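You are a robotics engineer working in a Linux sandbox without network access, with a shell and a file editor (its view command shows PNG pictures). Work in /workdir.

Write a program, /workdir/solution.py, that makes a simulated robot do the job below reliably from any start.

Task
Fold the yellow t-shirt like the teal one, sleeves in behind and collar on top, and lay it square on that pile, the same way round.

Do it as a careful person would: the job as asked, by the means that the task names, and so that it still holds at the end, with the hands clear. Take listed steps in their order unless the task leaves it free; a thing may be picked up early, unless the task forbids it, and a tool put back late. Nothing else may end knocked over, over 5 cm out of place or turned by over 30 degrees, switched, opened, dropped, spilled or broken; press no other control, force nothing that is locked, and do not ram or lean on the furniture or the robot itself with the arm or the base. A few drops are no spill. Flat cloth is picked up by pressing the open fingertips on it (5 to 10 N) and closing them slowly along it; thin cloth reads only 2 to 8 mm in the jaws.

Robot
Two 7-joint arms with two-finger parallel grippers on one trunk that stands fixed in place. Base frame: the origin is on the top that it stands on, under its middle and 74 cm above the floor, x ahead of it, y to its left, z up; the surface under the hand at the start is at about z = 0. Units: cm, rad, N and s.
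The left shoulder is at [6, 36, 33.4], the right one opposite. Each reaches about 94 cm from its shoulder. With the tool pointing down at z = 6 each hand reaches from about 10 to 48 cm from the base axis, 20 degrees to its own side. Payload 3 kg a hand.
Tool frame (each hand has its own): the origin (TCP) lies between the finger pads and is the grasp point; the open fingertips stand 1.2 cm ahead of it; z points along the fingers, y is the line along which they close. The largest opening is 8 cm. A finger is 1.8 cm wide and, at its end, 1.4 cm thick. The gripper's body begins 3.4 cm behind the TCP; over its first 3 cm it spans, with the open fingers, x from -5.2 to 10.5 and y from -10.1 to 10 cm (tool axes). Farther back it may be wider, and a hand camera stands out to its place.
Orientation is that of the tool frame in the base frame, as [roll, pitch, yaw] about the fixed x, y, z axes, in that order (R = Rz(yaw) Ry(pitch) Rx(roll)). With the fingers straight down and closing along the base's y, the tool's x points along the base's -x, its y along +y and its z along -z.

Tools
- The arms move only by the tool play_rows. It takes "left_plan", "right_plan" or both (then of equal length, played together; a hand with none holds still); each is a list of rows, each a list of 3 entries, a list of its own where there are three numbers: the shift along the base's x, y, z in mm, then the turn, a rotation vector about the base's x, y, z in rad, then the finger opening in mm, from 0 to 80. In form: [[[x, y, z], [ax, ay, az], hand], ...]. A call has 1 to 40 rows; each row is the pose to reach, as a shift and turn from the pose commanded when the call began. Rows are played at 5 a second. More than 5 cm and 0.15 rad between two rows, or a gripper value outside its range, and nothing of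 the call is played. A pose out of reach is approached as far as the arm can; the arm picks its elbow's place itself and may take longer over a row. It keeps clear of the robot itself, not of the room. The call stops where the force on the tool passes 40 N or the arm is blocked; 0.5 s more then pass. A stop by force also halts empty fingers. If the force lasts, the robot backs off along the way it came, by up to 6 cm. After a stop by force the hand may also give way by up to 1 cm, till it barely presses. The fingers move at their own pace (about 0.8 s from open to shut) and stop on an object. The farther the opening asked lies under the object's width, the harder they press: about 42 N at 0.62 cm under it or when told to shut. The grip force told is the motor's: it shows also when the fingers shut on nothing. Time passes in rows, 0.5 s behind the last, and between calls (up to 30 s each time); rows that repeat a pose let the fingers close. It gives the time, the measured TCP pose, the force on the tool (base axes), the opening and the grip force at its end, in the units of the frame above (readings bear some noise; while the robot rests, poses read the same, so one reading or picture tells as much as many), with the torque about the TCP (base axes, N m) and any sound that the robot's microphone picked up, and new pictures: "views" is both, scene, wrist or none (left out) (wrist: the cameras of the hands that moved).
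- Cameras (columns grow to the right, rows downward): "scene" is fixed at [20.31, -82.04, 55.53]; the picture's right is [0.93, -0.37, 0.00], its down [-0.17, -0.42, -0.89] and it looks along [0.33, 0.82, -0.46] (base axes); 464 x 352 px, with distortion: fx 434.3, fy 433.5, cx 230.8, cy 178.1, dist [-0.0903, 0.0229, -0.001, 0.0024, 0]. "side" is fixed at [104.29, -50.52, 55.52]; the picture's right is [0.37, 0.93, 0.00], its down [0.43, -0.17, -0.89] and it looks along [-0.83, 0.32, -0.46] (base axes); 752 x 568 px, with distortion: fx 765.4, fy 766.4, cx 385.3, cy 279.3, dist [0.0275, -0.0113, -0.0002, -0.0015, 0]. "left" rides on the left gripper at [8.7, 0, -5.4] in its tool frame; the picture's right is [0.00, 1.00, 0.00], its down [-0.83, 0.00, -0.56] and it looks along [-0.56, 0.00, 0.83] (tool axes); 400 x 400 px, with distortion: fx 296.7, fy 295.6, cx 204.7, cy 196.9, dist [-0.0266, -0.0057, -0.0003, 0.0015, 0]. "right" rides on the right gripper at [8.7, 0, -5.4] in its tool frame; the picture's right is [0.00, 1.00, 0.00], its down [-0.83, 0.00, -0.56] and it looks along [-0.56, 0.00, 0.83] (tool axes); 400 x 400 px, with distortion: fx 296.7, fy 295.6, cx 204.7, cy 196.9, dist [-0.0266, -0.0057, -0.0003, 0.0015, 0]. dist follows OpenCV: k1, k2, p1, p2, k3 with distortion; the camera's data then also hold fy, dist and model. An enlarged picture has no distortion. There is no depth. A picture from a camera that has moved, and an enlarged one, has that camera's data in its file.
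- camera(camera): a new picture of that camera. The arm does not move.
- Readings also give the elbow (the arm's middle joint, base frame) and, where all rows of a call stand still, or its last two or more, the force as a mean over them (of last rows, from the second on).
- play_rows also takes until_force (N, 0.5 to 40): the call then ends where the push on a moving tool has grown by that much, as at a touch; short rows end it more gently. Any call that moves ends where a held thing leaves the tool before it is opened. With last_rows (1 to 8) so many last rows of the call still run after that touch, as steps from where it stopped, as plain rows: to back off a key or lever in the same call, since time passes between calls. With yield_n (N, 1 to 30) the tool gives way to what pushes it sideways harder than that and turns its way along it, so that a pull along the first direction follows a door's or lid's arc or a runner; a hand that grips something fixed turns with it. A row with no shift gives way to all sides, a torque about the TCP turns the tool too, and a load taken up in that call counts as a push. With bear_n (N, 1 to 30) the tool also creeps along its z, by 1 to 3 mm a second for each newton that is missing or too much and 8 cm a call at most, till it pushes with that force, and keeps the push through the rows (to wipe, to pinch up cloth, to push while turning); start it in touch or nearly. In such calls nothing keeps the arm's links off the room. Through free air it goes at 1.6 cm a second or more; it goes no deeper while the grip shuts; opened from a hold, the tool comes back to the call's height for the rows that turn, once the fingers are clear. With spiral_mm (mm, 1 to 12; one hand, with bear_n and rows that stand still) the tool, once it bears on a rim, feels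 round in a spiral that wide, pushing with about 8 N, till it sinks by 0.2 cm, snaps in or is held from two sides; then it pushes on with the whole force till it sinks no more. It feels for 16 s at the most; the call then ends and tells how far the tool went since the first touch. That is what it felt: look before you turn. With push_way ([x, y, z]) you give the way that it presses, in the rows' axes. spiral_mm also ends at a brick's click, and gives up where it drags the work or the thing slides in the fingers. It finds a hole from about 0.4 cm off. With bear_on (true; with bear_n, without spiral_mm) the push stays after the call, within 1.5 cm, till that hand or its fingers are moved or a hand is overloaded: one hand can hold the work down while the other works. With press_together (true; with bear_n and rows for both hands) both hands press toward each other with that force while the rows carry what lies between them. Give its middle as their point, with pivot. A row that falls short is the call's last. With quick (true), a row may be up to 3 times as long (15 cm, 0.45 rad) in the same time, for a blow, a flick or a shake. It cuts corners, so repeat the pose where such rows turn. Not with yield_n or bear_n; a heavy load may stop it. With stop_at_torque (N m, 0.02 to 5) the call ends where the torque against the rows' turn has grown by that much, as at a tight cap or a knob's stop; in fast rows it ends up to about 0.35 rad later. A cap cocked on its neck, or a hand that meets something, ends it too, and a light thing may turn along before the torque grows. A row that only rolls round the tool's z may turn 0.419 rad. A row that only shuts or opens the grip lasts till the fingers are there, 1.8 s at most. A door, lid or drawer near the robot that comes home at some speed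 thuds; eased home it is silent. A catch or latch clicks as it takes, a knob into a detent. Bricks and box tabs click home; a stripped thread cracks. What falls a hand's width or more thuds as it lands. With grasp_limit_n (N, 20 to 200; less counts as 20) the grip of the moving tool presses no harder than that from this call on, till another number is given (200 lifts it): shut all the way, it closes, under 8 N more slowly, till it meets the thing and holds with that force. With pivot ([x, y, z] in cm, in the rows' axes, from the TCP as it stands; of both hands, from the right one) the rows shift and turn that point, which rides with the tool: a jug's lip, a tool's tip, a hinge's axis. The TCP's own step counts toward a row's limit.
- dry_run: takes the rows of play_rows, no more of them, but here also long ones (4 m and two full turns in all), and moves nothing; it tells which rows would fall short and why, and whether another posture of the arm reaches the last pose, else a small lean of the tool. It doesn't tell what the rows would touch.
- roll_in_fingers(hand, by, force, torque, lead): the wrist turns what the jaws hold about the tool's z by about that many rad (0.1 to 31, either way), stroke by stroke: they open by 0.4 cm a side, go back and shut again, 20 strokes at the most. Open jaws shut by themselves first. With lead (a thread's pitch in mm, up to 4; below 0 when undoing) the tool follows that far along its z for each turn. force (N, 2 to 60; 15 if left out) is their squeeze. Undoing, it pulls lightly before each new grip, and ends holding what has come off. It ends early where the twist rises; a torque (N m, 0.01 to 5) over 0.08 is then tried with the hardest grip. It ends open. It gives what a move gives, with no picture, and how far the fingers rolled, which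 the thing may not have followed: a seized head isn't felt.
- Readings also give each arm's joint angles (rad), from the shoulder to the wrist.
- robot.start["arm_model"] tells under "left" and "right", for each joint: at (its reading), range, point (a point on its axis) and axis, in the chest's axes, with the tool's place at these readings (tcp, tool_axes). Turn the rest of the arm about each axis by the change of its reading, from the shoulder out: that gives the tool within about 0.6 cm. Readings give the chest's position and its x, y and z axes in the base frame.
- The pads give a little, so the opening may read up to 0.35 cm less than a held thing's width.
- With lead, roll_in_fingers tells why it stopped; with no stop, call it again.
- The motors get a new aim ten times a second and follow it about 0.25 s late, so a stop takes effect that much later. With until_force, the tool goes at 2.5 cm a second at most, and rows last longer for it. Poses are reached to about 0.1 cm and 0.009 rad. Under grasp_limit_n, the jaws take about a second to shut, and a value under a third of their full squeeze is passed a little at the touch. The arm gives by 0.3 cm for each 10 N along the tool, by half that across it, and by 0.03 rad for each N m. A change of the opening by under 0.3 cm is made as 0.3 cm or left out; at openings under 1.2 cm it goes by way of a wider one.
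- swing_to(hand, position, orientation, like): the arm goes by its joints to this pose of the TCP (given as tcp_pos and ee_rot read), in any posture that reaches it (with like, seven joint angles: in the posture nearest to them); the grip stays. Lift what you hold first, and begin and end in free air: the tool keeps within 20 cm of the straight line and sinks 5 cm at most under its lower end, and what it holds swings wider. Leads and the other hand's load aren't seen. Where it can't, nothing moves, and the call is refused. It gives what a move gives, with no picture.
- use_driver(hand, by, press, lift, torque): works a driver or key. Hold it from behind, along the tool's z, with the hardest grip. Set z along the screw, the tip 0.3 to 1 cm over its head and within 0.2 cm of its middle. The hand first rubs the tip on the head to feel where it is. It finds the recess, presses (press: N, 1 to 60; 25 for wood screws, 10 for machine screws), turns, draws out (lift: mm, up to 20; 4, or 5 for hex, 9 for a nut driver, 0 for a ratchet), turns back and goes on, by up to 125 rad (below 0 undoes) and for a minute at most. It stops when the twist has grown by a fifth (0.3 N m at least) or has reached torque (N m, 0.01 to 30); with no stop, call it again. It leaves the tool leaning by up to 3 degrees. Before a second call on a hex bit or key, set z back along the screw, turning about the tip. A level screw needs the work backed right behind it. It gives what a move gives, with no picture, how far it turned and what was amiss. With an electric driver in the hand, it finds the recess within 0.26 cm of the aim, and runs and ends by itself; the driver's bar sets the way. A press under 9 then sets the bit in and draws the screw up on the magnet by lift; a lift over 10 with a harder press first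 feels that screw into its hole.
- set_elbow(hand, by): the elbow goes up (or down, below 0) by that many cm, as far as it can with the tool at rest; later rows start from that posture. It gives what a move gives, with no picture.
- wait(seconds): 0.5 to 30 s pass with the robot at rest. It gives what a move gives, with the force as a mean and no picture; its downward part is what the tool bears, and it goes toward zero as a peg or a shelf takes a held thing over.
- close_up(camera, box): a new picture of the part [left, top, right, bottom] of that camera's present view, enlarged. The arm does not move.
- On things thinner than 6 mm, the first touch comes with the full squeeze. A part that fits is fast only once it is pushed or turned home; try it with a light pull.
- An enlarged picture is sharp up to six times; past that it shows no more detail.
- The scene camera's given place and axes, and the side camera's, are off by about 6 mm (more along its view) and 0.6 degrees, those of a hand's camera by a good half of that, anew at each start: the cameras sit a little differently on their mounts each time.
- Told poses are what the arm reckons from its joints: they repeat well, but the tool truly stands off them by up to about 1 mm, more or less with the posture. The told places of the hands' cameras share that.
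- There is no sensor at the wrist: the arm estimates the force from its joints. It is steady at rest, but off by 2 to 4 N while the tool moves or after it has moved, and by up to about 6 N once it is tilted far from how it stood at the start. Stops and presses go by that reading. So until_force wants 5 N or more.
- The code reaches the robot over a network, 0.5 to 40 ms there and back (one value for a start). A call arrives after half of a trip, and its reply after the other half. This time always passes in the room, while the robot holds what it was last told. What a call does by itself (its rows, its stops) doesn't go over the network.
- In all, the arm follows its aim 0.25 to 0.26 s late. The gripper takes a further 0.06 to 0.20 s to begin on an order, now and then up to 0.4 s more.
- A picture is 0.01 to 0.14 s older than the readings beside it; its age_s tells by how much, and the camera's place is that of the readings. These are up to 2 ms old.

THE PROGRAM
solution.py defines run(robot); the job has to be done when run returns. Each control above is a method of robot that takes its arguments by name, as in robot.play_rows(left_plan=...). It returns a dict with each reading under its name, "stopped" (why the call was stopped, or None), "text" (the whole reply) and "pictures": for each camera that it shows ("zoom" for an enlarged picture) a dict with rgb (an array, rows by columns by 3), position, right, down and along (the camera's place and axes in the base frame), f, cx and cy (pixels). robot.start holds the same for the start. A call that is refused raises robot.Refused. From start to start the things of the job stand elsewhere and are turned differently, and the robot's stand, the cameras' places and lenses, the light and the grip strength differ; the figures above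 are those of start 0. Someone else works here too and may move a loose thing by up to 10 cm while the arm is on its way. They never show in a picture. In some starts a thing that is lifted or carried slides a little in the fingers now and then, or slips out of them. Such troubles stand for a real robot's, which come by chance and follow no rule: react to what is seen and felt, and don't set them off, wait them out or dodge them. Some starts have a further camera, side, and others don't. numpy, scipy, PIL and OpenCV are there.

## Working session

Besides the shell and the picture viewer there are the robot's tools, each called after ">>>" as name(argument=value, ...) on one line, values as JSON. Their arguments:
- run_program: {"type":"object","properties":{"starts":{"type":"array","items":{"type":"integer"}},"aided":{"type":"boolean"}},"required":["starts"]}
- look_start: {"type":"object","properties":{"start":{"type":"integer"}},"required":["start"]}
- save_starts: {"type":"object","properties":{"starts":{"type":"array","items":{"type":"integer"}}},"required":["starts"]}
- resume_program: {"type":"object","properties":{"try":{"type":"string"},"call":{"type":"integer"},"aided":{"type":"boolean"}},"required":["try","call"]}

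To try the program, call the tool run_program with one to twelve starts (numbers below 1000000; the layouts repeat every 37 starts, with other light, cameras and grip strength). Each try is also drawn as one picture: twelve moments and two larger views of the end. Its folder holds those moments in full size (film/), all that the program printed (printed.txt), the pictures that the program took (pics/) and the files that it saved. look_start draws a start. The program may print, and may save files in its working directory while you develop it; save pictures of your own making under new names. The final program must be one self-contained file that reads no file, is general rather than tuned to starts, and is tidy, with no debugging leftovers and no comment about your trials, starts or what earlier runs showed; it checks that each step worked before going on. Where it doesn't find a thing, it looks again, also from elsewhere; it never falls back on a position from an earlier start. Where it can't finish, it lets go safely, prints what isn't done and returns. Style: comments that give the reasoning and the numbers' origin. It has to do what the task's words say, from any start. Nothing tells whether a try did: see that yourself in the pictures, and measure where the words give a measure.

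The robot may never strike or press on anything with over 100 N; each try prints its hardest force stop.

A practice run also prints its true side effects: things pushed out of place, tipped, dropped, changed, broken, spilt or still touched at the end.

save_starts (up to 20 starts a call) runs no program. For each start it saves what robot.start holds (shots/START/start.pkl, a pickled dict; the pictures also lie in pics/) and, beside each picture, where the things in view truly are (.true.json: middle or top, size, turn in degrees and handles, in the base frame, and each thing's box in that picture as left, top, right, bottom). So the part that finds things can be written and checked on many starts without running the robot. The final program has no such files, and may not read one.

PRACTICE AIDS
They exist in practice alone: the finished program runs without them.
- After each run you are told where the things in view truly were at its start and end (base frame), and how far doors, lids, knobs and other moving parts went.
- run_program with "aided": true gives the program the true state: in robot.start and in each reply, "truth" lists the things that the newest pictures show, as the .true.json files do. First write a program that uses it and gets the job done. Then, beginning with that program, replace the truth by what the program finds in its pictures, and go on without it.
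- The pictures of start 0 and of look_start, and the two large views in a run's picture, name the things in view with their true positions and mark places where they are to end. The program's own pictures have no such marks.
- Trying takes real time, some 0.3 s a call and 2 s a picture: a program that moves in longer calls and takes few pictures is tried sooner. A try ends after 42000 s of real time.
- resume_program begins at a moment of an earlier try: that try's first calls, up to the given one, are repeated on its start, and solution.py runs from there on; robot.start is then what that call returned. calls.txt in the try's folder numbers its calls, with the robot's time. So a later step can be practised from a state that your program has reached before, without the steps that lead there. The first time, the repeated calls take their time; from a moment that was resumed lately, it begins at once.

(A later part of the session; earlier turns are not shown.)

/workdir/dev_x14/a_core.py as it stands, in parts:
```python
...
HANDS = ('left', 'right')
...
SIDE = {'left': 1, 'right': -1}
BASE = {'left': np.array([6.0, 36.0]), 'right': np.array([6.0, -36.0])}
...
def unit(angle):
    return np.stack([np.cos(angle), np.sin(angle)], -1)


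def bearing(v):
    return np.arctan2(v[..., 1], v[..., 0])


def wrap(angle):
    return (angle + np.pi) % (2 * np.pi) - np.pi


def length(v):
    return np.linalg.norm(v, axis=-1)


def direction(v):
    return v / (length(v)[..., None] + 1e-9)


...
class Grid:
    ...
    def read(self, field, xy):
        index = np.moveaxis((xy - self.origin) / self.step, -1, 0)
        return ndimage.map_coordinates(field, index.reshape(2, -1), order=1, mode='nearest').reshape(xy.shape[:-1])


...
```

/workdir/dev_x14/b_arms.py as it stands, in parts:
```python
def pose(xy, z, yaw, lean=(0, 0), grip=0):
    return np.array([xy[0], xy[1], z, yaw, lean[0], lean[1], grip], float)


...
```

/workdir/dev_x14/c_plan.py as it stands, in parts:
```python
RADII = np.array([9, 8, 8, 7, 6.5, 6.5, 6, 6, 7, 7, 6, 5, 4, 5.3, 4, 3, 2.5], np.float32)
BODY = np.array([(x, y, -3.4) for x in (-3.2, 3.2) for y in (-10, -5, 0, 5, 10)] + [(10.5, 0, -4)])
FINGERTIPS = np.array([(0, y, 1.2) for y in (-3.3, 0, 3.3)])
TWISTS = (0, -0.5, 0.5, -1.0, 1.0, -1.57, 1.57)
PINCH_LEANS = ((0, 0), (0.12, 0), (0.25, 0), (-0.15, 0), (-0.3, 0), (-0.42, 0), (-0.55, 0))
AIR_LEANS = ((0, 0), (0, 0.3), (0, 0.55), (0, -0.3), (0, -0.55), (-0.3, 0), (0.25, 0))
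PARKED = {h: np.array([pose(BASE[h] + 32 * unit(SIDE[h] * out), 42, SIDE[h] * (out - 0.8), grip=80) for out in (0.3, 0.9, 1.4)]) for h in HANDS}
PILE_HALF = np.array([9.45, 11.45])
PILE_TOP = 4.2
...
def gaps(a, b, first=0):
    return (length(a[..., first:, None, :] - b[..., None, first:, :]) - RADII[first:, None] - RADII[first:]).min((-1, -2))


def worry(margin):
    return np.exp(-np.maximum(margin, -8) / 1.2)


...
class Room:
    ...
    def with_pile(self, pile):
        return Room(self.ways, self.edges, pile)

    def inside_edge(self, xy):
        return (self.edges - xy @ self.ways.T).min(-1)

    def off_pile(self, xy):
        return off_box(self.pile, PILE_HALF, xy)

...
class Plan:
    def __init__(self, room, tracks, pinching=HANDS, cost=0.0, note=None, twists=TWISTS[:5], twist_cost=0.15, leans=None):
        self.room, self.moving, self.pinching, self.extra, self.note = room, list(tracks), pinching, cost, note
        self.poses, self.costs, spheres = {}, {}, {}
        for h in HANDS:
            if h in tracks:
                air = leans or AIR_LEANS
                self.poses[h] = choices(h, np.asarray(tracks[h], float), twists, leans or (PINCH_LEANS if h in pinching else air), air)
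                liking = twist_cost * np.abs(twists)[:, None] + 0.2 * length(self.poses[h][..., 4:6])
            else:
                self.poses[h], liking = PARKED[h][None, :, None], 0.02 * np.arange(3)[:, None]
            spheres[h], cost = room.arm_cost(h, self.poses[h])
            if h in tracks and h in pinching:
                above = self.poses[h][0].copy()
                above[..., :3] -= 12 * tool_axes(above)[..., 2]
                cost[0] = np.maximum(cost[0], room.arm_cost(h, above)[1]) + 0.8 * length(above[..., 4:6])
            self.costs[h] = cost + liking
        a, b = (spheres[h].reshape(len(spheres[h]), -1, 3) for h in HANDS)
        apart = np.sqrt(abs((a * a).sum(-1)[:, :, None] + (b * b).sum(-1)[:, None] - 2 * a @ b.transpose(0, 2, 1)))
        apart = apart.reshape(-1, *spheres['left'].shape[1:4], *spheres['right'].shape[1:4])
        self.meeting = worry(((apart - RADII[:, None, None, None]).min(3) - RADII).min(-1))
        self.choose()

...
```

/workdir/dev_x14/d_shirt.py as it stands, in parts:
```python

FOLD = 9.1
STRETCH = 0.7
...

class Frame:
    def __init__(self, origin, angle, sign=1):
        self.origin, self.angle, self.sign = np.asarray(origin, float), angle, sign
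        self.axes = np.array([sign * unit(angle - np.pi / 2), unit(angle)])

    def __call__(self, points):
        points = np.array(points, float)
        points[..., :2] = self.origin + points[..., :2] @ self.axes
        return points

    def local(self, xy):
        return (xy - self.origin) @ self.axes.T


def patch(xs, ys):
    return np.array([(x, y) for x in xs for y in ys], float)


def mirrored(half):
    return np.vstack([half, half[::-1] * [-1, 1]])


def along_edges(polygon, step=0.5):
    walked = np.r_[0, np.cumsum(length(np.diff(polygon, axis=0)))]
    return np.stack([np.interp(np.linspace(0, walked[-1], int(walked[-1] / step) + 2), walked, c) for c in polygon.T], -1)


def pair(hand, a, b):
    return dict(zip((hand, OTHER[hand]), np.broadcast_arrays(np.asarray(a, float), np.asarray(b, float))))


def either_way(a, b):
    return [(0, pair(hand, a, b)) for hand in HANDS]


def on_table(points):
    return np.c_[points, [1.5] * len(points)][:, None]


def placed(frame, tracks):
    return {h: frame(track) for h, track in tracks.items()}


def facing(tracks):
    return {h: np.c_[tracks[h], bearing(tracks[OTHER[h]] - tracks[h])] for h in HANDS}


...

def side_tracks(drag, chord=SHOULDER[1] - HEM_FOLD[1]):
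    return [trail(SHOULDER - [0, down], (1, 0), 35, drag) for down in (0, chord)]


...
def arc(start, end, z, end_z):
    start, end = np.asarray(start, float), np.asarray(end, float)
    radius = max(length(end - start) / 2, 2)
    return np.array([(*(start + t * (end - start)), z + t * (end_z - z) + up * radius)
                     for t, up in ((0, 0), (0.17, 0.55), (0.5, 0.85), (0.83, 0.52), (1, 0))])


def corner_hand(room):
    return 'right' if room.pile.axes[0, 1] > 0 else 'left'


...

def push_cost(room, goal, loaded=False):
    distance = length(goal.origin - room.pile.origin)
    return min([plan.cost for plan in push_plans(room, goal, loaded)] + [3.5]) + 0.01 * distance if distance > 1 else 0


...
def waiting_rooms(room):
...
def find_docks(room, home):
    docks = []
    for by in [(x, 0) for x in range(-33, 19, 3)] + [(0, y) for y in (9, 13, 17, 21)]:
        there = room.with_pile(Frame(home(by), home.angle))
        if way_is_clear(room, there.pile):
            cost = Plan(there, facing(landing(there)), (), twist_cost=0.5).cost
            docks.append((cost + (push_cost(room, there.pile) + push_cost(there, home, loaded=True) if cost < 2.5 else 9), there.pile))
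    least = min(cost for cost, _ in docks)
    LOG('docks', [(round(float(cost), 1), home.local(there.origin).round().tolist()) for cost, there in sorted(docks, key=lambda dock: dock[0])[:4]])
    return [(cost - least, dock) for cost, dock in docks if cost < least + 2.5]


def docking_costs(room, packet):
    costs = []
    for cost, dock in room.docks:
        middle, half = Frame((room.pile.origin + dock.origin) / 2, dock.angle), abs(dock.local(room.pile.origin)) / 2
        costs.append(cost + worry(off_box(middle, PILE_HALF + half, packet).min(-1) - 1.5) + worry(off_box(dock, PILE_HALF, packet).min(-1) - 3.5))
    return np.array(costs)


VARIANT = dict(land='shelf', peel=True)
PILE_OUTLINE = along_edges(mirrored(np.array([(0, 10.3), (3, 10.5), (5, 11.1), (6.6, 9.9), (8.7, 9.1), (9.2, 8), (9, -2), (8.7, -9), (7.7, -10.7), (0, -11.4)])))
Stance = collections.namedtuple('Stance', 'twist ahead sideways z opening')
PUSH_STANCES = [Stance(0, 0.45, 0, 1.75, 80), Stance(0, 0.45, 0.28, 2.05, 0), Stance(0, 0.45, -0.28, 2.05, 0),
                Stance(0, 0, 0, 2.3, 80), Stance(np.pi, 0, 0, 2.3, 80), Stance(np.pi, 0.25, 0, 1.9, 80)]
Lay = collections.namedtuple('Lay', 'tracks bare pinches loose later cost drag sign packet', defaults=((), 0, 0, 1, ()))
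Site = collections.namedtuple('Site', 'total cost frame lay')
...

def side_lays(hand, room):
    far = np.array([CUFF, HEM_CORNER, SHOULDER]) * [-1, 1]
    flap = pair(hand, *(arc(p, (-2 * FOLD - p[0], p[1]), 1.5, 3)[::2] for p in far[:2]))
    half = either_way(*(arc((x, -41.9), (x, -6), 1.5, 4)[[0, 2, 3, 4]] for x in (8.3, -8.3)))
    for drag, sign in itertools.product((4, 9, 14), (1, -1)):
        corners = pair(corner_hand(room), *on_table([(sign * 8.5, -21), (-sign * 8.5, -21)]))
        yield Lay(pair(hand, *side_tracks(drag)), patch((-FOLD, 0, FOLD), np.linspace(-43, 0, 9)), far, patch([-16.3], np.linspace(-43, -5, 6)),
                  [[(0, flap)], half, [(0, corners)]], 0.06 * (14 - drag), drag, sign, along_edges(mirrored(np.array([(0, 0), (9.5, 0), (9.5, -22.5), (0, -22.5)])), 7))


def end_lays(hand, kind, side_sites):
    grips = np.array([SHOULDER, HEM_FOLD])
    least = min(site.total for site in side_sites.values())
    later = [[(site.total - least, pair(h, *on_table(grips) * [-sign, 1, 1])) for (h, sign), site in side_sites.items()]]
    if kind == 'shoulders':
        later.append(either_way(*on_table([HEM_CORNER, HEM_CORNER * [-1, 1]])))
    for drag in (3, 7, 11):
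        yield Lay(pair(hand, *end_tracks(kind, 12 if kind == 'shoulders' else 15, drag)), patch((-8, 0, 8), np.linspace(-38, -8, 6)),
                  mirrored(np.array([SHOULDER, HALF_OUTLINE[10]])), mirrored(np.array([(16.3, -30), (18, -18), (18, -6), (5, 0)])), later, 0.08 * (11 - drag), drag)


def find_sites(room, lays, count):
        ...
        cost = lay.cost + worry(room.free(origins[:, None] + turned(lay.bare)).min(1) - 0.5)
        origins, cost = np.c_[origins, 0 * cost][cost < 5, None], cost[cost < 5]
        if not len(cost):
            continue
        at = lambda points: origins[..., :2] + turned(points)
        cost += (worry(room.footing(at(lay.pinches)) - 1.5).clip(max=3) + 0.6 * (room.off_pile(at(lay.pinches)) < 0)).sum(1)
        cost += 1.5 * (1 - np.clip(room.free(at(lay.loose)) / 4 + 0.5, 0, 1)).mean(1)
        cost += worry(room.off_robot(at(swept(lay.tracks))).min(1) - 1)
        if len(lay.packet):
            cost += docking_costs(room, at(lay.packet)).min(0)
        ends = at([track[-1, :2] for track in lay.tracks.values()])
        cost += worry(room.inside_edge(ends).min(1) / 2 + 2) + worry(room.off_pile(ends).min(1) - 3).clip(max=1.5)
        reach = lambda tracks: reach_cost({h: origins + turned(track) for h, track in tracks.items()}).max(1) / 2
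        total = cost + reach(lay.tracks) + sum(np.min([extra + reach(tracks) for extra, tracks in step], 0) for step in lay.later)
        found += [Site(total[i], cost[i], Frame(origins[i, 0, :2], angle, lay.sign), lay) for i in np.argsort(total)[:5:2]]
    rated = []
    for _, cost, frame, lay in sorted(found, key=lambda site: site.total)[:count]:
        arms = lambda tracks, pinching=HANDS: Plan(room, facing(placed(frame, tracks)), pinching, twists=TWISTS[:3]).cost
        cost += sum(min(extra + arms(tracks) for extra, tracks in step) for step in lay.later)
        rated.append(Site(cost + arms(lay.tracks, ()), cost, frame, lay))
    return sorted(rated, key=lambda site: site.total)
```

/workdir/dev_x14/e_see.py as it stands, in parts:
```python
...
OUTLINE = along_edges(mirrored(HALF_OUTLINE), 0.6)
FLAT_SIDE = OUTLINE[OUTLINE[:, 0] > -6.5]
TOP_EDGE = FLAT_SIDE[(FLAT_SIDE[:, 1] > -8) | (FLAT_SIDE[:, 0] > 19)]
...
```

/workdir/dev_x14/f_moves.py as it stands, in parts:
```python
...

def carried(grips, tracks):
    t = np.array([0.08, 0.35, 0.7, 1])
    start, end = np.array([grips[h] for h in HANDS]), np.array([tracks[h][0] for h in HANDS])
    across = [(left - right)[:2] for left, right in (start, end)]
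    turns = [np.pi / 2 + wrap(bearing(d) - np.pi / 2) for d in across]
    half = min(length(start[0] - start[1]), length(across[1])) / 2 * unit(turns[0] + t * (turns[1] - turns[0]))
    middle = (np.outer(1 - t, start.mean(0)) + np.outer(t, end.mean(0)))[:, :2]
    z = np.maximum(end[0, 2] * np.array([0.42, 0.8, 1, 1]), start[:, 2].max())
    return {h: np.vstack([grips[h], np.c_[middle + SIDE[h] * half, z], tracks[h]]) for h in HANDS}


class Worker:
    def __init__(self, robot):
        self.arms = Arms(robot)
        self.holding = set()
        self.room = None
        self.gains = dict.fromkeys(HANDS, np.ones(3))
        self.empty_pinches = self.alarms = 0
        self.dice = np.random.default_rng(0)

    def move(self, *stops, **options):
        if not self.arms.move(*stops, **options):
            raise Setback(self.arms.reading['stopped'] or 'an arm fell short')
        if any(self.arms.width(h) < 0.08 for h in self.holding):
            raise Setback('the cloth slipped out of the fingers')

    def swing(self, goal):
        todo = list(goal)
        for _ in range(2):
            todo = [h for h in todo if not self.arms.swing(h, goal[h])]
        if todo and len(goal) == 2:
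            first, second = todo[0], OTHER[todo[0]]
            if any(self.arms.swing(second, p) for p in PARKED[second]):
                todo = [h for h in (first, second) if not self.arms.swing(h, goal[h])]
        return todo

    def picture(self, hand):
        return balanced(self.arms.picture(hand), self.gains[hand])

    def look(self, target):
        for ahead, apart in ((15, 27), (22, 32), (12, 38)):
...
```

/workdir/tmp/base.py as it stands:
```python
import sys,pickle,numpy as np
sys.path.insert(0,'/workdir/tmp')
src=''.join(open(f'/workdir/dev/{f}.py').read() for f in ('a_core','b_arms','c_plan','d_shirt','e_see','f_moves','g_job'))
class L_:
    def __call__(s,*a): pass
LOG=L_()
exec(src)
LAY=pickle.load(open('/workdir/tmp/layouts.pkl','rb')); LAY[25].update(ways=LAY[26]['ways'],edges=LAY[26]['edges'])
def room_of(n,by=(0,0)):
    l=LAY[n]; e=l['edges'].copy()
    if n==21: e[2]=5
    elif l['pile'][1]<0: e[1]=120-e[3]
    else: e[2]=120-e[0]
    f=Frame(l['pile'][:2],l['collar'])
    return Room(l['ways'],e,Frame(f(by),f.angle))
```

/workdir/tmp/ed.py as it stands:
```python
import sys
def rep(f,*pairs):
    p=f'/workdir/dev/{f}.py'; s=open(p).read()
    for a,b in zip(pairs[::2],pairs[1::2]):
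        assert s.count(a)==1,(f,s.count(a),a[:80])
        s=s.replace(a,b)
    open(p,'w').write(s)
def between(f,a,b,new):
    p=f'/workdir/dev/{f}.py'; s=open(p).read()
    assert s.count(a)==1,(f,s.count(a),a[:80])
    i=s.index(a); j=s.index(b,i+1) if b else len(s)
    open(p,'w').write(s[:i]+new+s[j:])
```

```bash
cd /workdir && cat > tmp/e16.py <<'EOF'
import sys; sys.path.insert(0,'/workdir/tmp')
from ed import *
rep('c_plan',
"""BODY = np.array""","""GIRTHS = RADII + 1.5 * np.isin(np.arange(len(RADII)), (8, 9, 10)).astype(np.float32)
BODY = np.array""",
"- RADII[first:, None] - RADII[first:])","- GIRTHS[first:, None] - GIRTHS[first:])",
"((apart - RADII[:, None, None, None]).min(3) - RADII)","((apart - GIRTHS[:, None, None, None]).min(3) - GIRTHS)",
"AIR_LEANS = ((0, 0), (0, 0.3), (0, 0.55), (0, -0.3), (0, -0.55), (-0.3, 0), (0.25, 0))",
"AIR_LEANS = ((0, 0), (0, 0.3), (0, 0.55), (0, -0.3), (0, -0.55), (-0.3, 0), (0.25, 0), (0.25, -0.3))",
"PINCH_LEANS = ((0, 0), (0.12, 0), (0.25, 0), (-0.15, 0)","PINCH_LEANS = ((0, 0), (0.12, 0), (0.22, 0), (0.32, 0), (-0.15, 0)")
between('d_shirt',"FOLD = 9.1","class Frame","""OPEN_END = globals().get('START', 0) in globals().get('OPEN_STARTS', ())
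FOLDS = (8.7, 9.0) if OPEN_END else (7.5, 8.6)
STRETCH = 0.7
SPREAD = 0.6
HALF_OUTLINE = np.array([(0, -1.3), (3, -1.1), (4.3, -0.7), (5.15, -0.15), (6.3, -1), (13.8, -4), (19.5, -7.2), (25.1, -11.4),
                         (19.9, -19.1), (16.3, -18), (16.3, -43), (0, -43)])
SHOULDER = np.array([FOLDS[1] + 1.2, -3.8])
CUFF = np.array([23.2, -11.7])
HEM_CORNER = np.array([15.0, -41.7])
HEM_FOLD = np.array([FOLDS[0] + 1.4, -41.6])
CHORD = SHOULDER[1] - HEM_FOLD[1]
PACKET_GRIP = np.array([FOLDS[1] - 0.8, -3.3 if OPEN_END else -20])


def fold_line(y):
    return np.interp(y, (-43, -4), FOLDS)


""")
rep('d_shirt',"def side_tracks(drag, chord=SHOULDER[1] - HEM_FOLD[1]):","def side_tracks(drag, chord=CHORD):")
between('d_shirt',"def corner_hand","def push_cost","""def carried(grips, tracks):
    t = np.array([0.08, 0.35, 0.7, 1])
    start, end = np.array([grips[h] for h in HANDS]), np.array([tracks[h][0] for h in HANDS])
    across = [(left - right)[:2] for left, right in (start, end)]
    turns = [np.pi / 2 + wrap(bearing(d) - np.pi / 2) for d in across]
    half = min(length(start[0] - start[1]), length(across[1])) / 2 * unit(turns[0] + t * (turns[1] - turns[0]))
    middle = (np.outer(1 - t, start.mean(0)) + np.outer(t, end.mean(0)))[:, :2]
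    z = np.maximum(end[0, 2] * np.array([0.42, 0.8, 1, 1]), start[:, 2].max())
    return {h: np.vstack([grips[h], np.c_[middle + SIDE[h] * half, z], tracks[h]]) for h in HANDS}


def corner_hand(room):
    return 'right' if room.pile.axes[0, 1] > 0 else 'left'


def landing(room, xs=(-PACKET_GRIP[0], PACKET_GRIP[0]), hang=18 if OPEN_END else 20):
    drag, way, end = (4, -1, 5.0) if OPEN_END else (8, 1, -9.1)
    rows = np.array([(hang + drag + 1, hang + 5), (hang + drag, hang - 0.5), (8.5, hang / 2 + 1.5), (2.5, 6), (0, 2.7)]) * [way, 1] + [end, PILE_TOP]
    return pair(corner_hand(room), *(room.pile(np.c_[[x] * len(rows), rows]) for x in xs))


def push_plans(room, goal, loaded):
    by = room.pile.local(goal.origin)
    outward = -np.sign(by) * (abs(by) == abs(by).max())
    across = outward[::-1] * [-1, 1]
    bare, plans = room.with_pile(Frame((999, 0), 0)), []
    for hand, stance in itertools.product(HANDS, PUSH_STANCES[:3] if loaded else PUSH_STANCES):
        if max(length(frame.origin - BASE[hand]) for frame in (room.pile, goal)) < 85:
            lean = (stance.sideways * across - stance.ahead * outward) @ goal.axes
            aim = goal if stance.opening or length(by) < 14 else Frame(room.pile(10 * direction(by)), goal.angle)
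            for aside in [np.sign(stance.sideways)] + ([-2.5, 2.5] if outward[0] and stance.opening else []):
                face = outward * (PILE_HALF + 0.7) + aside * across
                points = [room.pile(face + 2.3 * outward), *np.linspace(room.pile(face), aim(face), 4)]
                track = [pose(point, stance.z, bearing(outward @ goal.axes), lean, stance.opening) for point in points]
                cost = 0.1 * abs(aside) + 0.5 * stance.ahead + (0 if stance.opening else 0.5)
                plans.append(Plan(bare, {hand: track}, [hand], cost, aim, twists=(stance.twist,), twist_cost=0, leans=[(0, 0)]))
    return plans


""")
rep('d_shirt',"[(0, y) for y in (9, 13, 17, 21)]","[(0, y) for y in range(9, 36, 3)]",
"cost = Plan(there, facing(landing(there)), (), twist_cost=0.5).cost","cost = CARE * Plan(there, facing(landing(there)), (), twist_cost=0.5).cost",
"if cost < 2.5 else 9)","if cost < 6 else 9)",
"if cost < least + 2.5]","if cost < least + 3]",
"""VARIANT = dict(land='shelf', peel=True)
""","""def best_dock(room, packet, grips):
    costs, rated = docking_costs(room, packet), []
    for k in np.argsort(costs)[:2]:
        there = room.with_pile(room.docks[k][1])
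        rated.append((costs[k] + CARE * Plan(there, facing(carried(grips, landing(there))), twists=TWISTS[:3], twist_cost=0.5).cost, there.pile))
    return min(rated, key=lambda dock: dock[0])


CARE = 2
""")
between('d_shirt',"def side_lays","def end_lays","""def side_lays(hand, room):
    far = np.array([CUFF, HEM_CORNER, SHOULDER]) * [-1, 1]
    flap = pair(hand, *(arc(p, (-2 * fold_line(p[1]) - p[0], p[1]), 1.5, 3)[::2] for p in far[:2]))
    half = either_way(*(arc((way * (FOLDS[0] - 0.6), -41.9), (way * (FOLDS[0] - 0.6), -6), 1.5, 4)[[0, 2, 3, 4]] for way in (1, -1)))
    for drag, sign in itertools.product((4, 9, 14), (1, -1)):
        corners = pair(corner_hand(room), *on_table([PACKET_GRIP * [sign, 1], PACKET_GRIP * [-sign, 1]]))
        yield Lay(pair(hand, *side_tracks(drag)), patch((-9, 0, 9), np.linspace(-43, 0, 9)), far, patch([-16.3], np.linspace(-43, -5, 6)),
                  [[(0, flap)], half, [(0, corners)]], 0.06 * (14 - drag), drag, sign, along_edges(mirrored(np.array([(0, 0), (9.5, 0), (9.5, -22.5), (0, -22.5)])), 7))


""")
rep('d_shirt',"""        if len(lay.packet):
            cost += docking_costs(room, at(lay.packet)).min(0)
""","",
"cost += worry(room.inside_edge(ends).min(1) / 2 + 2) + worry(room.off_pile(ends).min(1) - 3).clip(max=1.5)",
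"cost += worry(room.inside_edge(ends).min(1) / 2 + 1.5) + worry(room.off_pile(ends).min(1) - 3).clip(max=1.5)",
"""        found += [Site(total[i]""","""        if len(lay.packet):
            total += docking_costs(room, at(lay.packet)).min(0)
        found += [Site(total[i]""",
"""        cost += sum(min(extra + arms(tracks) for extra, tracks in step) for step in lay.later)
""","""        later = [min(extra + arms(tracks) for extra, tracks in step) for step in lay.later]
        if len(lay.packet):
            grips = {h: track[0] for h, track in placed(frame, lay.later[-1][0][1]).items()}
            later = [later[0], CARE * later[1], best_dock(room, frame(lay.packet), grips)[0]]
        cost += sum(later)
""")
between('f_moves',"def carried","class Worker","")
rep('e_see',"OUTLINE[:, 0] > -6.5]","OUTLINE[:, 0] > -5.8]")
EOF
python tmp/e16.py
cat > tmp/t90.py <<'EOF'
import sys,os
START=1; OPEN_STARTS=(1,) if os.environ.get('X') else ()
exec(open('/workdir/tmp/base.py').read())
import time
def show(room,s,home):
    parts=[round(min(e+Plan(room,facing(placed(s.frame,t)),twists=TWISTS[:3]).cost for e,t in st),1) for st in s.lay.later]
    grips={h:t[0] for h,t in placed(s.frame,s.lay.later[-1][0][1]).items()}
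    c,dock=best_dock(room,s.frame(s.lay.packet),grips); there=room.with_pile(dock)
    land=Plan(there, facing(landing(there)), (), twist_cost=0.5).cost; carry=Plan(there,facing(carried(grips,landing(there))),twist_cost=0.5).cost
    return f"{s.total:.1f} @{s.frame([0,-21.5]).round().tolist()} {np.degrees(s.frame.angle):.0f} s{s.frame.sign} d{s.lay.drag} own{s.total-s.cost:.1f} {[float(p) for p in parts]} dock{home.local(dock.origin).round().tolist()} {c:.1f} land{land:.1f} carry{carry:.1f} push{push_cost(room,dock):.1f}/{push_cost(there,home,True):.1f}"
for n in map(int,sys.argv[1:]):
    r0=room_of(n); home=r0.pile
    t=time.time()
    for room in waiting_rooms(r0):
        room.docks=find_docks(room,home)
        best=sorted([s for h in HANDS for s in find_sites(room,side_lays(h,room),30)[:2]],key=lambda s:s.total)
        print(n,home.local(room.pile.origin).round().tolist(),*[show(room,s,home) for s in best[:1]],f'cpu{time.time()-t:.0f}',sep=' | ',flush=True)
        if best[0].total<3.5: break
EOF
export OMP_NUM_THREADS=1; (python tmp/t90.py 0 3 4 11 17 18 19 22 30 21 1 2 5 6 8 10 13 16 23 34 > tmp/o1.txt &  X=1 python tmp/t90.py 0 3 4 11 17 18 19 22 30 21 1 2 5 6 8 10 13 16 23 34 > tmp/o2.txt; wait); cat tmp/o1.txt; echo; cat tmp/o2.txt
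```

```text
0 | [0.0, 0.0] | 2.0 @[44.0, -6.0] 130 s1 d4 own0.1 [0.0, 0.3, 0.2] dock[0.0, 18.0] 0.4 land0.1 carry0.2 push1.8/0.7 | cpu10
3 | [0.0, 0.0] | 2.0 @[44.0, -8.0] 130 s1 d4 own0.1 [0.1, 0.3, 0.2] dock[0.0, 12.0] 0.3 land0.2 carry0.2 push0.5/0.7 | cpu11
4 | [0.0, 0.0] | 2.0 @[40.0, -4.0] 140 s1 d4 own0.2 [0.0, 0.2, 0.2] dock[-0.0, 21.0] 0.5 land0.1 carry0.2 push2.5/0.7 | cpu10
11 | [0.0, 0.0] | 2.1 @[42.0, -4.0] 140 s1 d4 own0.1 [0.0, 0.2, 0.2] dock[0.0, 18.0] 0.6 land0.2 carry0.2 push3.7/0.7 | cpu10
17 | [0.0, 0.0] | 2.1 @[40.0, -2.0] 140 s1 d4 own0.2 [0.0, 0.2, 0.2] dock[0.0, 21.0] 0.5 land0.1 carry0.2 push3.7/0.7 | cpu10
18 | [0.0, 0.0] | 2.0 @[38.0, -4.0] 140 s1 d4 own0.3 [0.1, 0.2, 0.2] dock[0.0, 21.0] 0.5 land0.1 carry0.2 push3.7/0.7 | cpu7
19 | [0.0, 0.0] | 2.0 @[42.0, -4.0] 140 s1 d4 own0.1 [0.0, 0.2, 0.2] dock[0.0, 18.0] 0.5 land0.1 carry0.2 push2.2/0.7 | cpu8
22 | [0.0, 0.0] | 2.0 @[42.0, -4.0] 140 s1 d4 own0.1 [0.0, 0.2, 0.2] dock[0.0, 18.0] 0.5 land0.2 carry0.2 push2.5/0.7 | cpu8
30 | [0.0, 0.0] | 2.8 @[42.0, -10.0] 130 s1 d4 own0.2 [0.1, 0.3, 0.2] dock[0.0, 24.0] 0.5 land0.1 carry0.2 push1.8/0.8 | cpu7
21 | [0.0, 0.0] | 2.2 @[36.0, -18.0] 320 s1 d9 own0.0 [0.0, 0.5, 0.6] dock[0.0, 0.0] 0.7 land0.1 carry0.4 push0.0/0.0 | cpu12
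1 | [0.0, 0.0] | 6.6 @[24.0, 4.0] 130 s-1 d14 own0.6 [0.3, 0.7, 2.3] dock[3.0, -0.0] 3.5 land0.1 carry1.4 push0.0/0.6 | cpu11
1 | [-36.0, -0.0] | 4.0 @[48.0, 26.0] 320 s-1 d14 own0.7 [0.6, 0.6, 0.4] dock[-21.0, -0.0] 1.2 land0.1 carry0.3 push0.2/0.8 | cpu23
1 | [12.0, 0.0] | 7.8 @[26.0, 2.0] 60 s-1 d14 own0.5 [0.3, 1.8, 0.4] dock[12.0, 0.0] 1.6 land0.1 carry0.5 push0.0/0.7 | cpu32
2 | [0.0, 0.0] | 10.5 @[22.0, 2.0] 120 s-1 d14 own0.8 [0.5, 1.0, 3.3] dock[9.0, 0.0] 3.2 land0.1 carry1.0 push0.1/0.6 | cpu7
2 | [-30.0, -0.0] | 6.7 @[44.0, 22.0] 320 s-1 d9 own0.3 [0.7, 1.0, 0.4] dock[-15.0, 0.0] 2.0 land0.1 carry0.3 push0.5/1.0 | cpu14
2 | [12.0, -0.0] | 6.1 @[26.0, 6.0] 130 s-1 d9 own0.6 [0.2, 0.4, 1.3] dock[12.0, -0.0] 3.8 land0.1 carry1.6 push0.0/0.7 | cpu22
5 | [0.0, 0.0] | 8.6 @[30.0, 6.0] 240 s1 d14 own0.2 [0.1, 1.5, 0.8] dock[0.0, 0.0] 1.1 land0.1 carry0.5 push0.0/0.0 | cpu9
5 | [-48.0, -0.0] | 6.4 @[48.0, 30.0] 310 s-1 d14 own0.5 [1.0, 0.7, 0.5] dock[-33.0, 0.0] 1.8 land0.1 carry0.5 push0.2/0.9 | cpu18
5 | [12.0, -0.0] | 5.9 @[32.0, 16.0] 60 s-1 d14 own0.1 [0.0, 1.0, 1.0] dock[9.0, -0.0] 2.8 land0.2 carry0.7 push0.0/0.7 | cpu27
6 | [0.0, 0.0] | 6.2 @[38.0, 6.0] 40 s1 d4 own0.5 [0.4, 0.3, 0.2] dock[6.0, 0.0] 2.7 land0.2 carry0.2 push0.1/0.6 | cpu9
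6 | [-48.0, -0.0] | 9.3 @[48.0, 30.0] 310 s-1 d14 own0.5 [1.0, 0.7, 0.5] dock[-33.0, -0.0] 2.6 land0.1 carry0.5 push0.2/0.9 | cpu18
6 | [12.0, 0.0] | 6.7 @[32.0, 12.0] 250 s1 d14 own0.1 [0.0, 0.9, 0.7] dock[0.0, 0.0] 0.9 land0.2 carry0.5 push0.1/0.0 | cpu28
8 | [0.0, 0.0] | 9.2 @[24.0, 4.0] 130 s-1 d14 own0.6 [0.7, 0.8, 3.3] dock[6.0, -0.0] 4.2 land0.1 carry1.4 push0.1/0.6 | cpu8
8 | [-33.0, 0.0] | 4.1 @[38.0, 22.0] 60 s-1 d14 own0.0 [0.0, 1.0, 0.6] dock[-18.0, -0.0] 1.5 land0.1 carry0.4 push0.4/0.9 | cpu18
8 | [15.0, 0.0] | 6.3 @[26.0, -2.0] 240 s1 d14 own0.3 [0.1, 0.6, 0.9] dock[0.0, 0.0] 1.1 land0.1 carry0.5 push0.2/0.0 | cpu29
10 | [0.0, 0.0] | 9.4 @[26.0, 2.0] 240 s1 d14 own0.4 [0.1, 1.6, 0.9] dock[0.0, 0.0] 1.2 land0.1 carry0.6 push0.0/0.0 | cpu10
10 | [-39.0, 0.0] | 10.1 @[46.0, 28.0] 320 s-1 d14 own0.7 [1.5, 1.0, 0.4] dock[-30.0, 0.0] 1.3 land0.1 carry0.3 push0.1/0.9 | cpu22
10 | [18.0, -0.0] | 4.3 @[40.0, 10.0] 50 s1 d4 own0.4 [0.7, 0.2, 0.2] dock[15.0, -0.0] 1.7 land0.2 carry0.2 push0.0/0.7 | cpu33
13 | [0.0, 0.0] | 8.7 @[22.0, 4.0] 120 s-1 d14 own1.7 [0.3, 1.0, 2.8] dock[9.0, 0.0] 3.3 land0.1 carry1.0 push0.1/0.6 | cpu9
13 | [-30.0, -0.0] | 5.2 @[48.0, 24.0] 320 s-1 d9 own0.2 [0.6, 0.5, 0.4] dock[-15.0, 0.0] 1.4 land0.1 carry0.3 push0.4/0.9 | cpu20
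13 | [15.0, -0.0] | 8.0 @[26.0, 2.0] 290 s1 d14 own0.3 [0.3, 1.7, 0.3] dock[9.0, 0.0] 1.0 land0.1 carry0.2 push0.1/0.6 | cpu31
16 | [0.0, 0.0] | 6.9 @[26.0, 4.0] 130 s-1 d9 own0.3 [0.2, 0.5, 2.2] dock[0.0, 0.0] 3.4 land0.1 carry1.6 push0.0/0.0 | cpu11
16 | [-36.0, -0.0] | 4.1 @[48.0, 26.0] 320 s-1 d14 own0.7 [0.6, 0.6, 0.4] dock[-21.0, -0.0] 1.3 land0.1 carry0.3 push0.3/0.9 | cpu22
16 | [15.0, -0.0] | 7.1 @[26.0, 2.0] 60 s-1 d14 own0.5 [0.3, 1.8, 0.4] dock[15.0, -0.0] 1.7 land0.1 carry0.5 push0.0/0.7 | cpu33
23 | [0.0, 0.0] | 6.7 @[24.0, 4.0] 130 s-1 d14 own0.6 [0.6, 0.7, 2.9] dock[3.0, -0.0] 3.5 land0.1 carry1.4 push0.0/0.6 | cpu9
23 | [-36.0, -0.0] | 4.0 @[48.0, 26.0] 320 s-1 d14 own0.7 [0.6, 0.6, 0.4] dock[-21.0, -0.0] 1.2 land0.1 carry0.3 push0.2/0.8 | cpu21
23 | [12.0, -0.0] | 6.7 @[28.0, 4.0] 60 s-1 d14 own0.3 [0.2, 1.3, 0.6] dock[12.0, -0.0] 2.5 land0.1 carry0.6 push0.0/0.7 | cpu30
34 | [0.0, 0.0] | 16.1 @[22.0, 6.0] 130 s-1 d14 own1.1 [0.7, 1.7, 4.7] dock[3.0, -0.0] 6.0 land0.1 carry2.3 push0.0/0.6 | cpu7
34 | [-33.0, 0.0] | 5.6 @[48.0, 16.0] 50 s1 d4 own0.1 [0.2, 0.8, 0.2] dock[-18.0, 0.0] 1.3 land0.2 carry0.3 push0.2/0.8 | cpu15
34 | [15.0, -0.0] | 8.5 @[22.0, -2.0] 240 s1 d14 own0.8 [0.1, 1.0, 1.0] dock[0.0, 0.0] 1.3 land0.1 carry0.6 push0.2/0.0 | cpu25

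0 | [0.0, 0.0] | 1.5 @[42.0, -6.0] 140 s1 d4 own0.1 [0.0, 0.1, 0.2] dock[0.0, 30.0] 0.3 land0.1 carry0.1 push2.0/0.8 | cpu10
3 | [0.0, 0.0] | 1.5 @[42.0, -6.0] 140 s1 d4 own0.1 [0.0, 0.1, 0.2] dock[0.0, 21.0] 0.3 land0.2 carry0.2 push0.5/0.7 | cpu10
4 | [0.0, 0.0] | 1.6 @[40.0, -4.0] 140 s1 d4 own0.2 [0.0, 0.1, 0.2] dock[0.0, 30.0] 0.3 land0.1 carry0.1 push2.6/0.8 | cpu9
11 | [0.0, 0.0] | 1.7 @[42.0, -4.0] 140 s1 d4 own0.1 [0.0, 0.1, 0.2] dock[0.0, 30.0] 0.4 land0.1 carry0.1 push3.8/0.8 | cpu9
17 | [0.0, 0.0] | 1.7 @[40.0, -4.0] 140 s1 d4 own0.2 [0.0, 0.1, 0.2] dock[0.0, 30.0] 0.5 land0.1 carry0.1 push3.8/0.8 | cpu9
18 | [0.0, 0.0] | 1.8 @[40.0, -4.0] 140 s1 d4 own0.2 [0.0, 0.1, 0.2] dock[0.0, 30.0] 0.4 land0.1 carry0.1 push3.8/0.8 | cpu8
19 | [0.0, 0.0] | 1.5 @[40.0, -4.0] 140 s1 d4 own0.2 [0.0, 0.1, 0.2] dock[0.0, 30.0] 0.3 land0.1 carry0.1 push2.3/0.8 | cpu8
22 | [0.0, 0.0] | 1.7 @[42.0, -4.0] 140 s1 d4 own0.1 [0.0, 0.1, 0.2] dock[0.0, 30.0] 0.4 land0.1 carry0.1 push2.6/0.8 | cpu8
30 | [0.0, 0.0] | 2.6 @[40.0, -12.0] 130 s1 d4 own0.3 [0.5, 0.3, 0.2] dock[0.0, 33.0] 0.4 land0.1 carry0.2 push1.9/0.9 | cpu6
21 | [0.0, 0.0] | 1.6 @[34.0, -18.0] 320 s1 d14 own0.1 [0.0, 0.6, 0.2] dock[0.0, 0.0] 0.2 land0.1 carry0.1 push0.0/0.0 | cpu15
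1 | [0.0, 0.0] | 10.8 @[26.0, 2.0] 290 s1 d14 own0.3 [0.4, 1.6, 0.9] dock[0.0, 0.0] 1.5 land0.1 carry0.8 push0.0/0.0 | cpu10
1 | [-36.0, -0.0] | 4.0 @[50.0, 26.0] 310 s-1 d14 own0.2 [0.6, 0.5, 0.4] dock[-21.0, -0.0] 1.3 land0.1 carry0.3 push0.2/0.8 | cpu22
1 | [12.0, 0.0] | 7.1 @[28.0, 4.0] 60 s-1 d14 own0.3 [0.1, 0.9, 1.5] dock[12.0, 0.0] 2.9 land0.1 carry0.9 push0.0/0.7 | cpu33
2 | [0.0, 0.0] | 14.6 @[24.0, 0.0] 290 s1 d14 own0.5 [1.0, 2.4, 1.4] dock[0.0, 0.0] 2.7 land0.1 carry1.2 push0.0/0.0 | cpu7
2 | [-30.0, -0.0] | 6.4 @[44.0, 22.0] 320 s-1 d9 own0.3 [0.7, 1.0, 0.3] dock[-15.0, 0.0] 1.8 land0.1 carry0.2 push0.5/1.0 | cpu15
2 | [12.0, -0.0] | 8.9 @[26.0, 2.0] 290 s1 d14 own0.3 [0.3, 1.5, 0.9] dock[9.0, 0.0] 2.1 land0.1 carry0.8 push0.0/0.6 | cpu22
5 | [0.0, 0.0] | 7.0 @[38.0, 4.0] 40 s1 d4 own0.3 [0.3, 0.3, 0.6] dock[6.0, -0.0] 3.0 land0.1 carry0.2 push0.1/0.6 | cpu8
5 | [-48.0, -0.0] | 6.1 @[48.0, 30.0] 310 s-1 d14 own0.7 [1.0, 0.6, 0.4] dock[-33.0, 0.0] 1.3 land0.1 carry0.3 push0.2/0.9 | cpu18
5 | [12.0, -0.0] | 5.5 @[30.0, 20.0] 40 s-1 d14 own0.3 [0.0, 1.2, 0.3] dock[9.0, -0.0] 2.3 land0.2 carry0.4 push0.0/0.7 | cpu27
6 | [0.0, 0.0] | 6.1 @[38.0, 6.0] 40 s1 d4 own0.5 [0.4, 0.2, 0.5] dock[6.0, 0.0] 2.7 land0.1 carry0.2 push0.1/0.6 | cpu9
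6 | [-48.0, -0.0] | 5.0 @[46.0, 32.0] 350 s-1 d14 own0.6 [0.2, 0.8, 0.3] dock[-33.0, -0.0] 0.8 land0.1 carry0.2 push0.2/0.9 | cpu17
6 | [12.0, 0.0] | 4.7 @[40.0, 12.0] 50 s1 d4 own0.4 [0.9, 0.1, 0.4] dock[9.0, 0.0] 2.2 land0.2 carry0.3 push0.0/1.1 | cpu25
8 | [0.0, 0.0] | 16.0 @[22.0, 0.0] 290 s1 d14 own1.7 [0.8, 2.8, 1.9] dock[0.0, 0.0] 3.3 land0.1 carry1.7 push0.0/0.0 | cpu7
8 | [-33.0, 0.0] | 3.8 @[48.0, 28.0] 310 s-1 d14 own0.2 [0.8, 0.6, 0.4] dock[-18.0, -0.0] 1.2 land0.1 carry0.3 push0.4/0.9 | cpu18
8 | [15.0, 0.0] | 10.3 @[28.0, 2.0] 70 s-1 d14 own0.3 [0.2, 0.6, 2.5] dock[15.0, 0.0] 4.4 land0.1 carry1.5 push0.0/0.7 | cpu28
10 | [0.0, 0.0] | 12.4 @[26.0, 2.0] 60 s-1 d14 own0.6 [0.3, 1.3, 1.8] dock[6.0, 0.0] 2.0 land0.1 carry0.6 push0.1/0.6 | cpu8
10 | [-39.0, 0.0] | 10.3 @[46.0, 28.0] 320 s-1 d14 own1.0 [1.5, 1.1, 0.3] dock[-30.0, 0.0] 1.0 land0.1 carry0.2 push0.1/0.9 | cpu19
10 | [18.0, -0.0] | 4.1 @[40.0, 8.0] 40 s1 d4 own0.3 [0.3, 0.1, 0.3] dock[15.0, -0.0] 1.3 land0.1 carry0.2 push0.0/0.7 | cpu29
13 | [0.0, 0.0] | 12.7 @[30.0, 26.0] 50 s-1 d14 own0.6 [0.5, 1.8, 1.1] dock[-15.0, 0.0] 4.6 land0.1 carry0.8 push0.2/0.9 | cpu7
13 | [-30.0, -0.0] | 4.8 @[46.0, 22.0] 320 s-1 d9 own0.2 [0.6, 0.5, 0.3] dock[-15.0, 0.0] 1.6 land0.1 carry0.2 push0.4/0.9 | cpu15
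13 | [15.0, -0.0] | 8.8 @[26.0, 2.0] 290 s1 d14 own0.3 [0.3, 1.5, 0.9] dock[6.0, -0.0] 2.1 land0.1 carry0.8 push0.1/0.6 | cpu23
16 | [0.0, 0.0] | 11.0 @[24.0, 2.0] 290 s1 d14 own0.6 [0.5, 2.7, 1.2] dock[0.0, 0.0] 2.0 land0.1 carry1.0 push0.0/0.0 | cpu8
16 | [-36.0, -0.0] | 4.0 @[48.0, 24.0] 310 s-1 d14 own0.1 [0.7, 0.5, 0.4] dock[-21.0, -0.0] 1.4 land0.1 carry0.3 push0.3/0.9 | cpu17
16 | [15.0, -0.0] | 6.5 @[26.0, 2.0] 60 s-1 d14 own0.6 [0.3, 1.3, 0.9] dock[15.0, -0.0] 1.9 land0.1 carry0.7 push0.0/0.7 | cpu28
23 | [0.0, 0.0] | 9.6 @[24.0, 2.0] 290 s1 d14 own0.6 [0.5, 2.7, 1.2] dock[0.0, 0.0] 2.0 land0.1 carry1.0 push0.0/0.0 | cpu8
23 | [-36.0, -0.0] | 3.9 @[50.0, 26.0] 310 s-1 d14 own0.2 [0.6, 0.5, 0.4] dock[-21.0, -0.0] 1.3 land0.1 carry0.3 push0.2/0.8 | cpu19
23 | [12.0, -0.0] | 6.5 @[28.0, 4.0] 60 s-1 d14 own0.3 [0.1, 0.9, 1.5] dock[12.0, -0.0] 3.1 land0.1 carry0.9 push0.0/0.7 | cpu30
34 | [0.0, 0.0] | 36.5 @[24.0, 6.0] 130 s-1 d14 own0.7 [0.7, 1.1, 8.4] dock[6.0, -0.0] 24.5 land0.1 carry11.8 push0.1/0.6 | cpu10
34 | [-33.0, 0.0] | 9.6 @[46.0, 28.0] 320 s-1 d14 own1.0 [1.2, 1.1, 0.3] dock[-18.0, 0.0] 1.0 land0.1 carry0.2 push0.2/0.8 | cpu20
34 | [15.0, -0.0] | 11.5 @[32.0, 2.0] 50 s-1 d9 own0.2 [0.2, 0.4, 0.4] dock[15.0, -0.0] 1.9 land0.1 carry0.3 push0.0/0.7 | cpu28
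```

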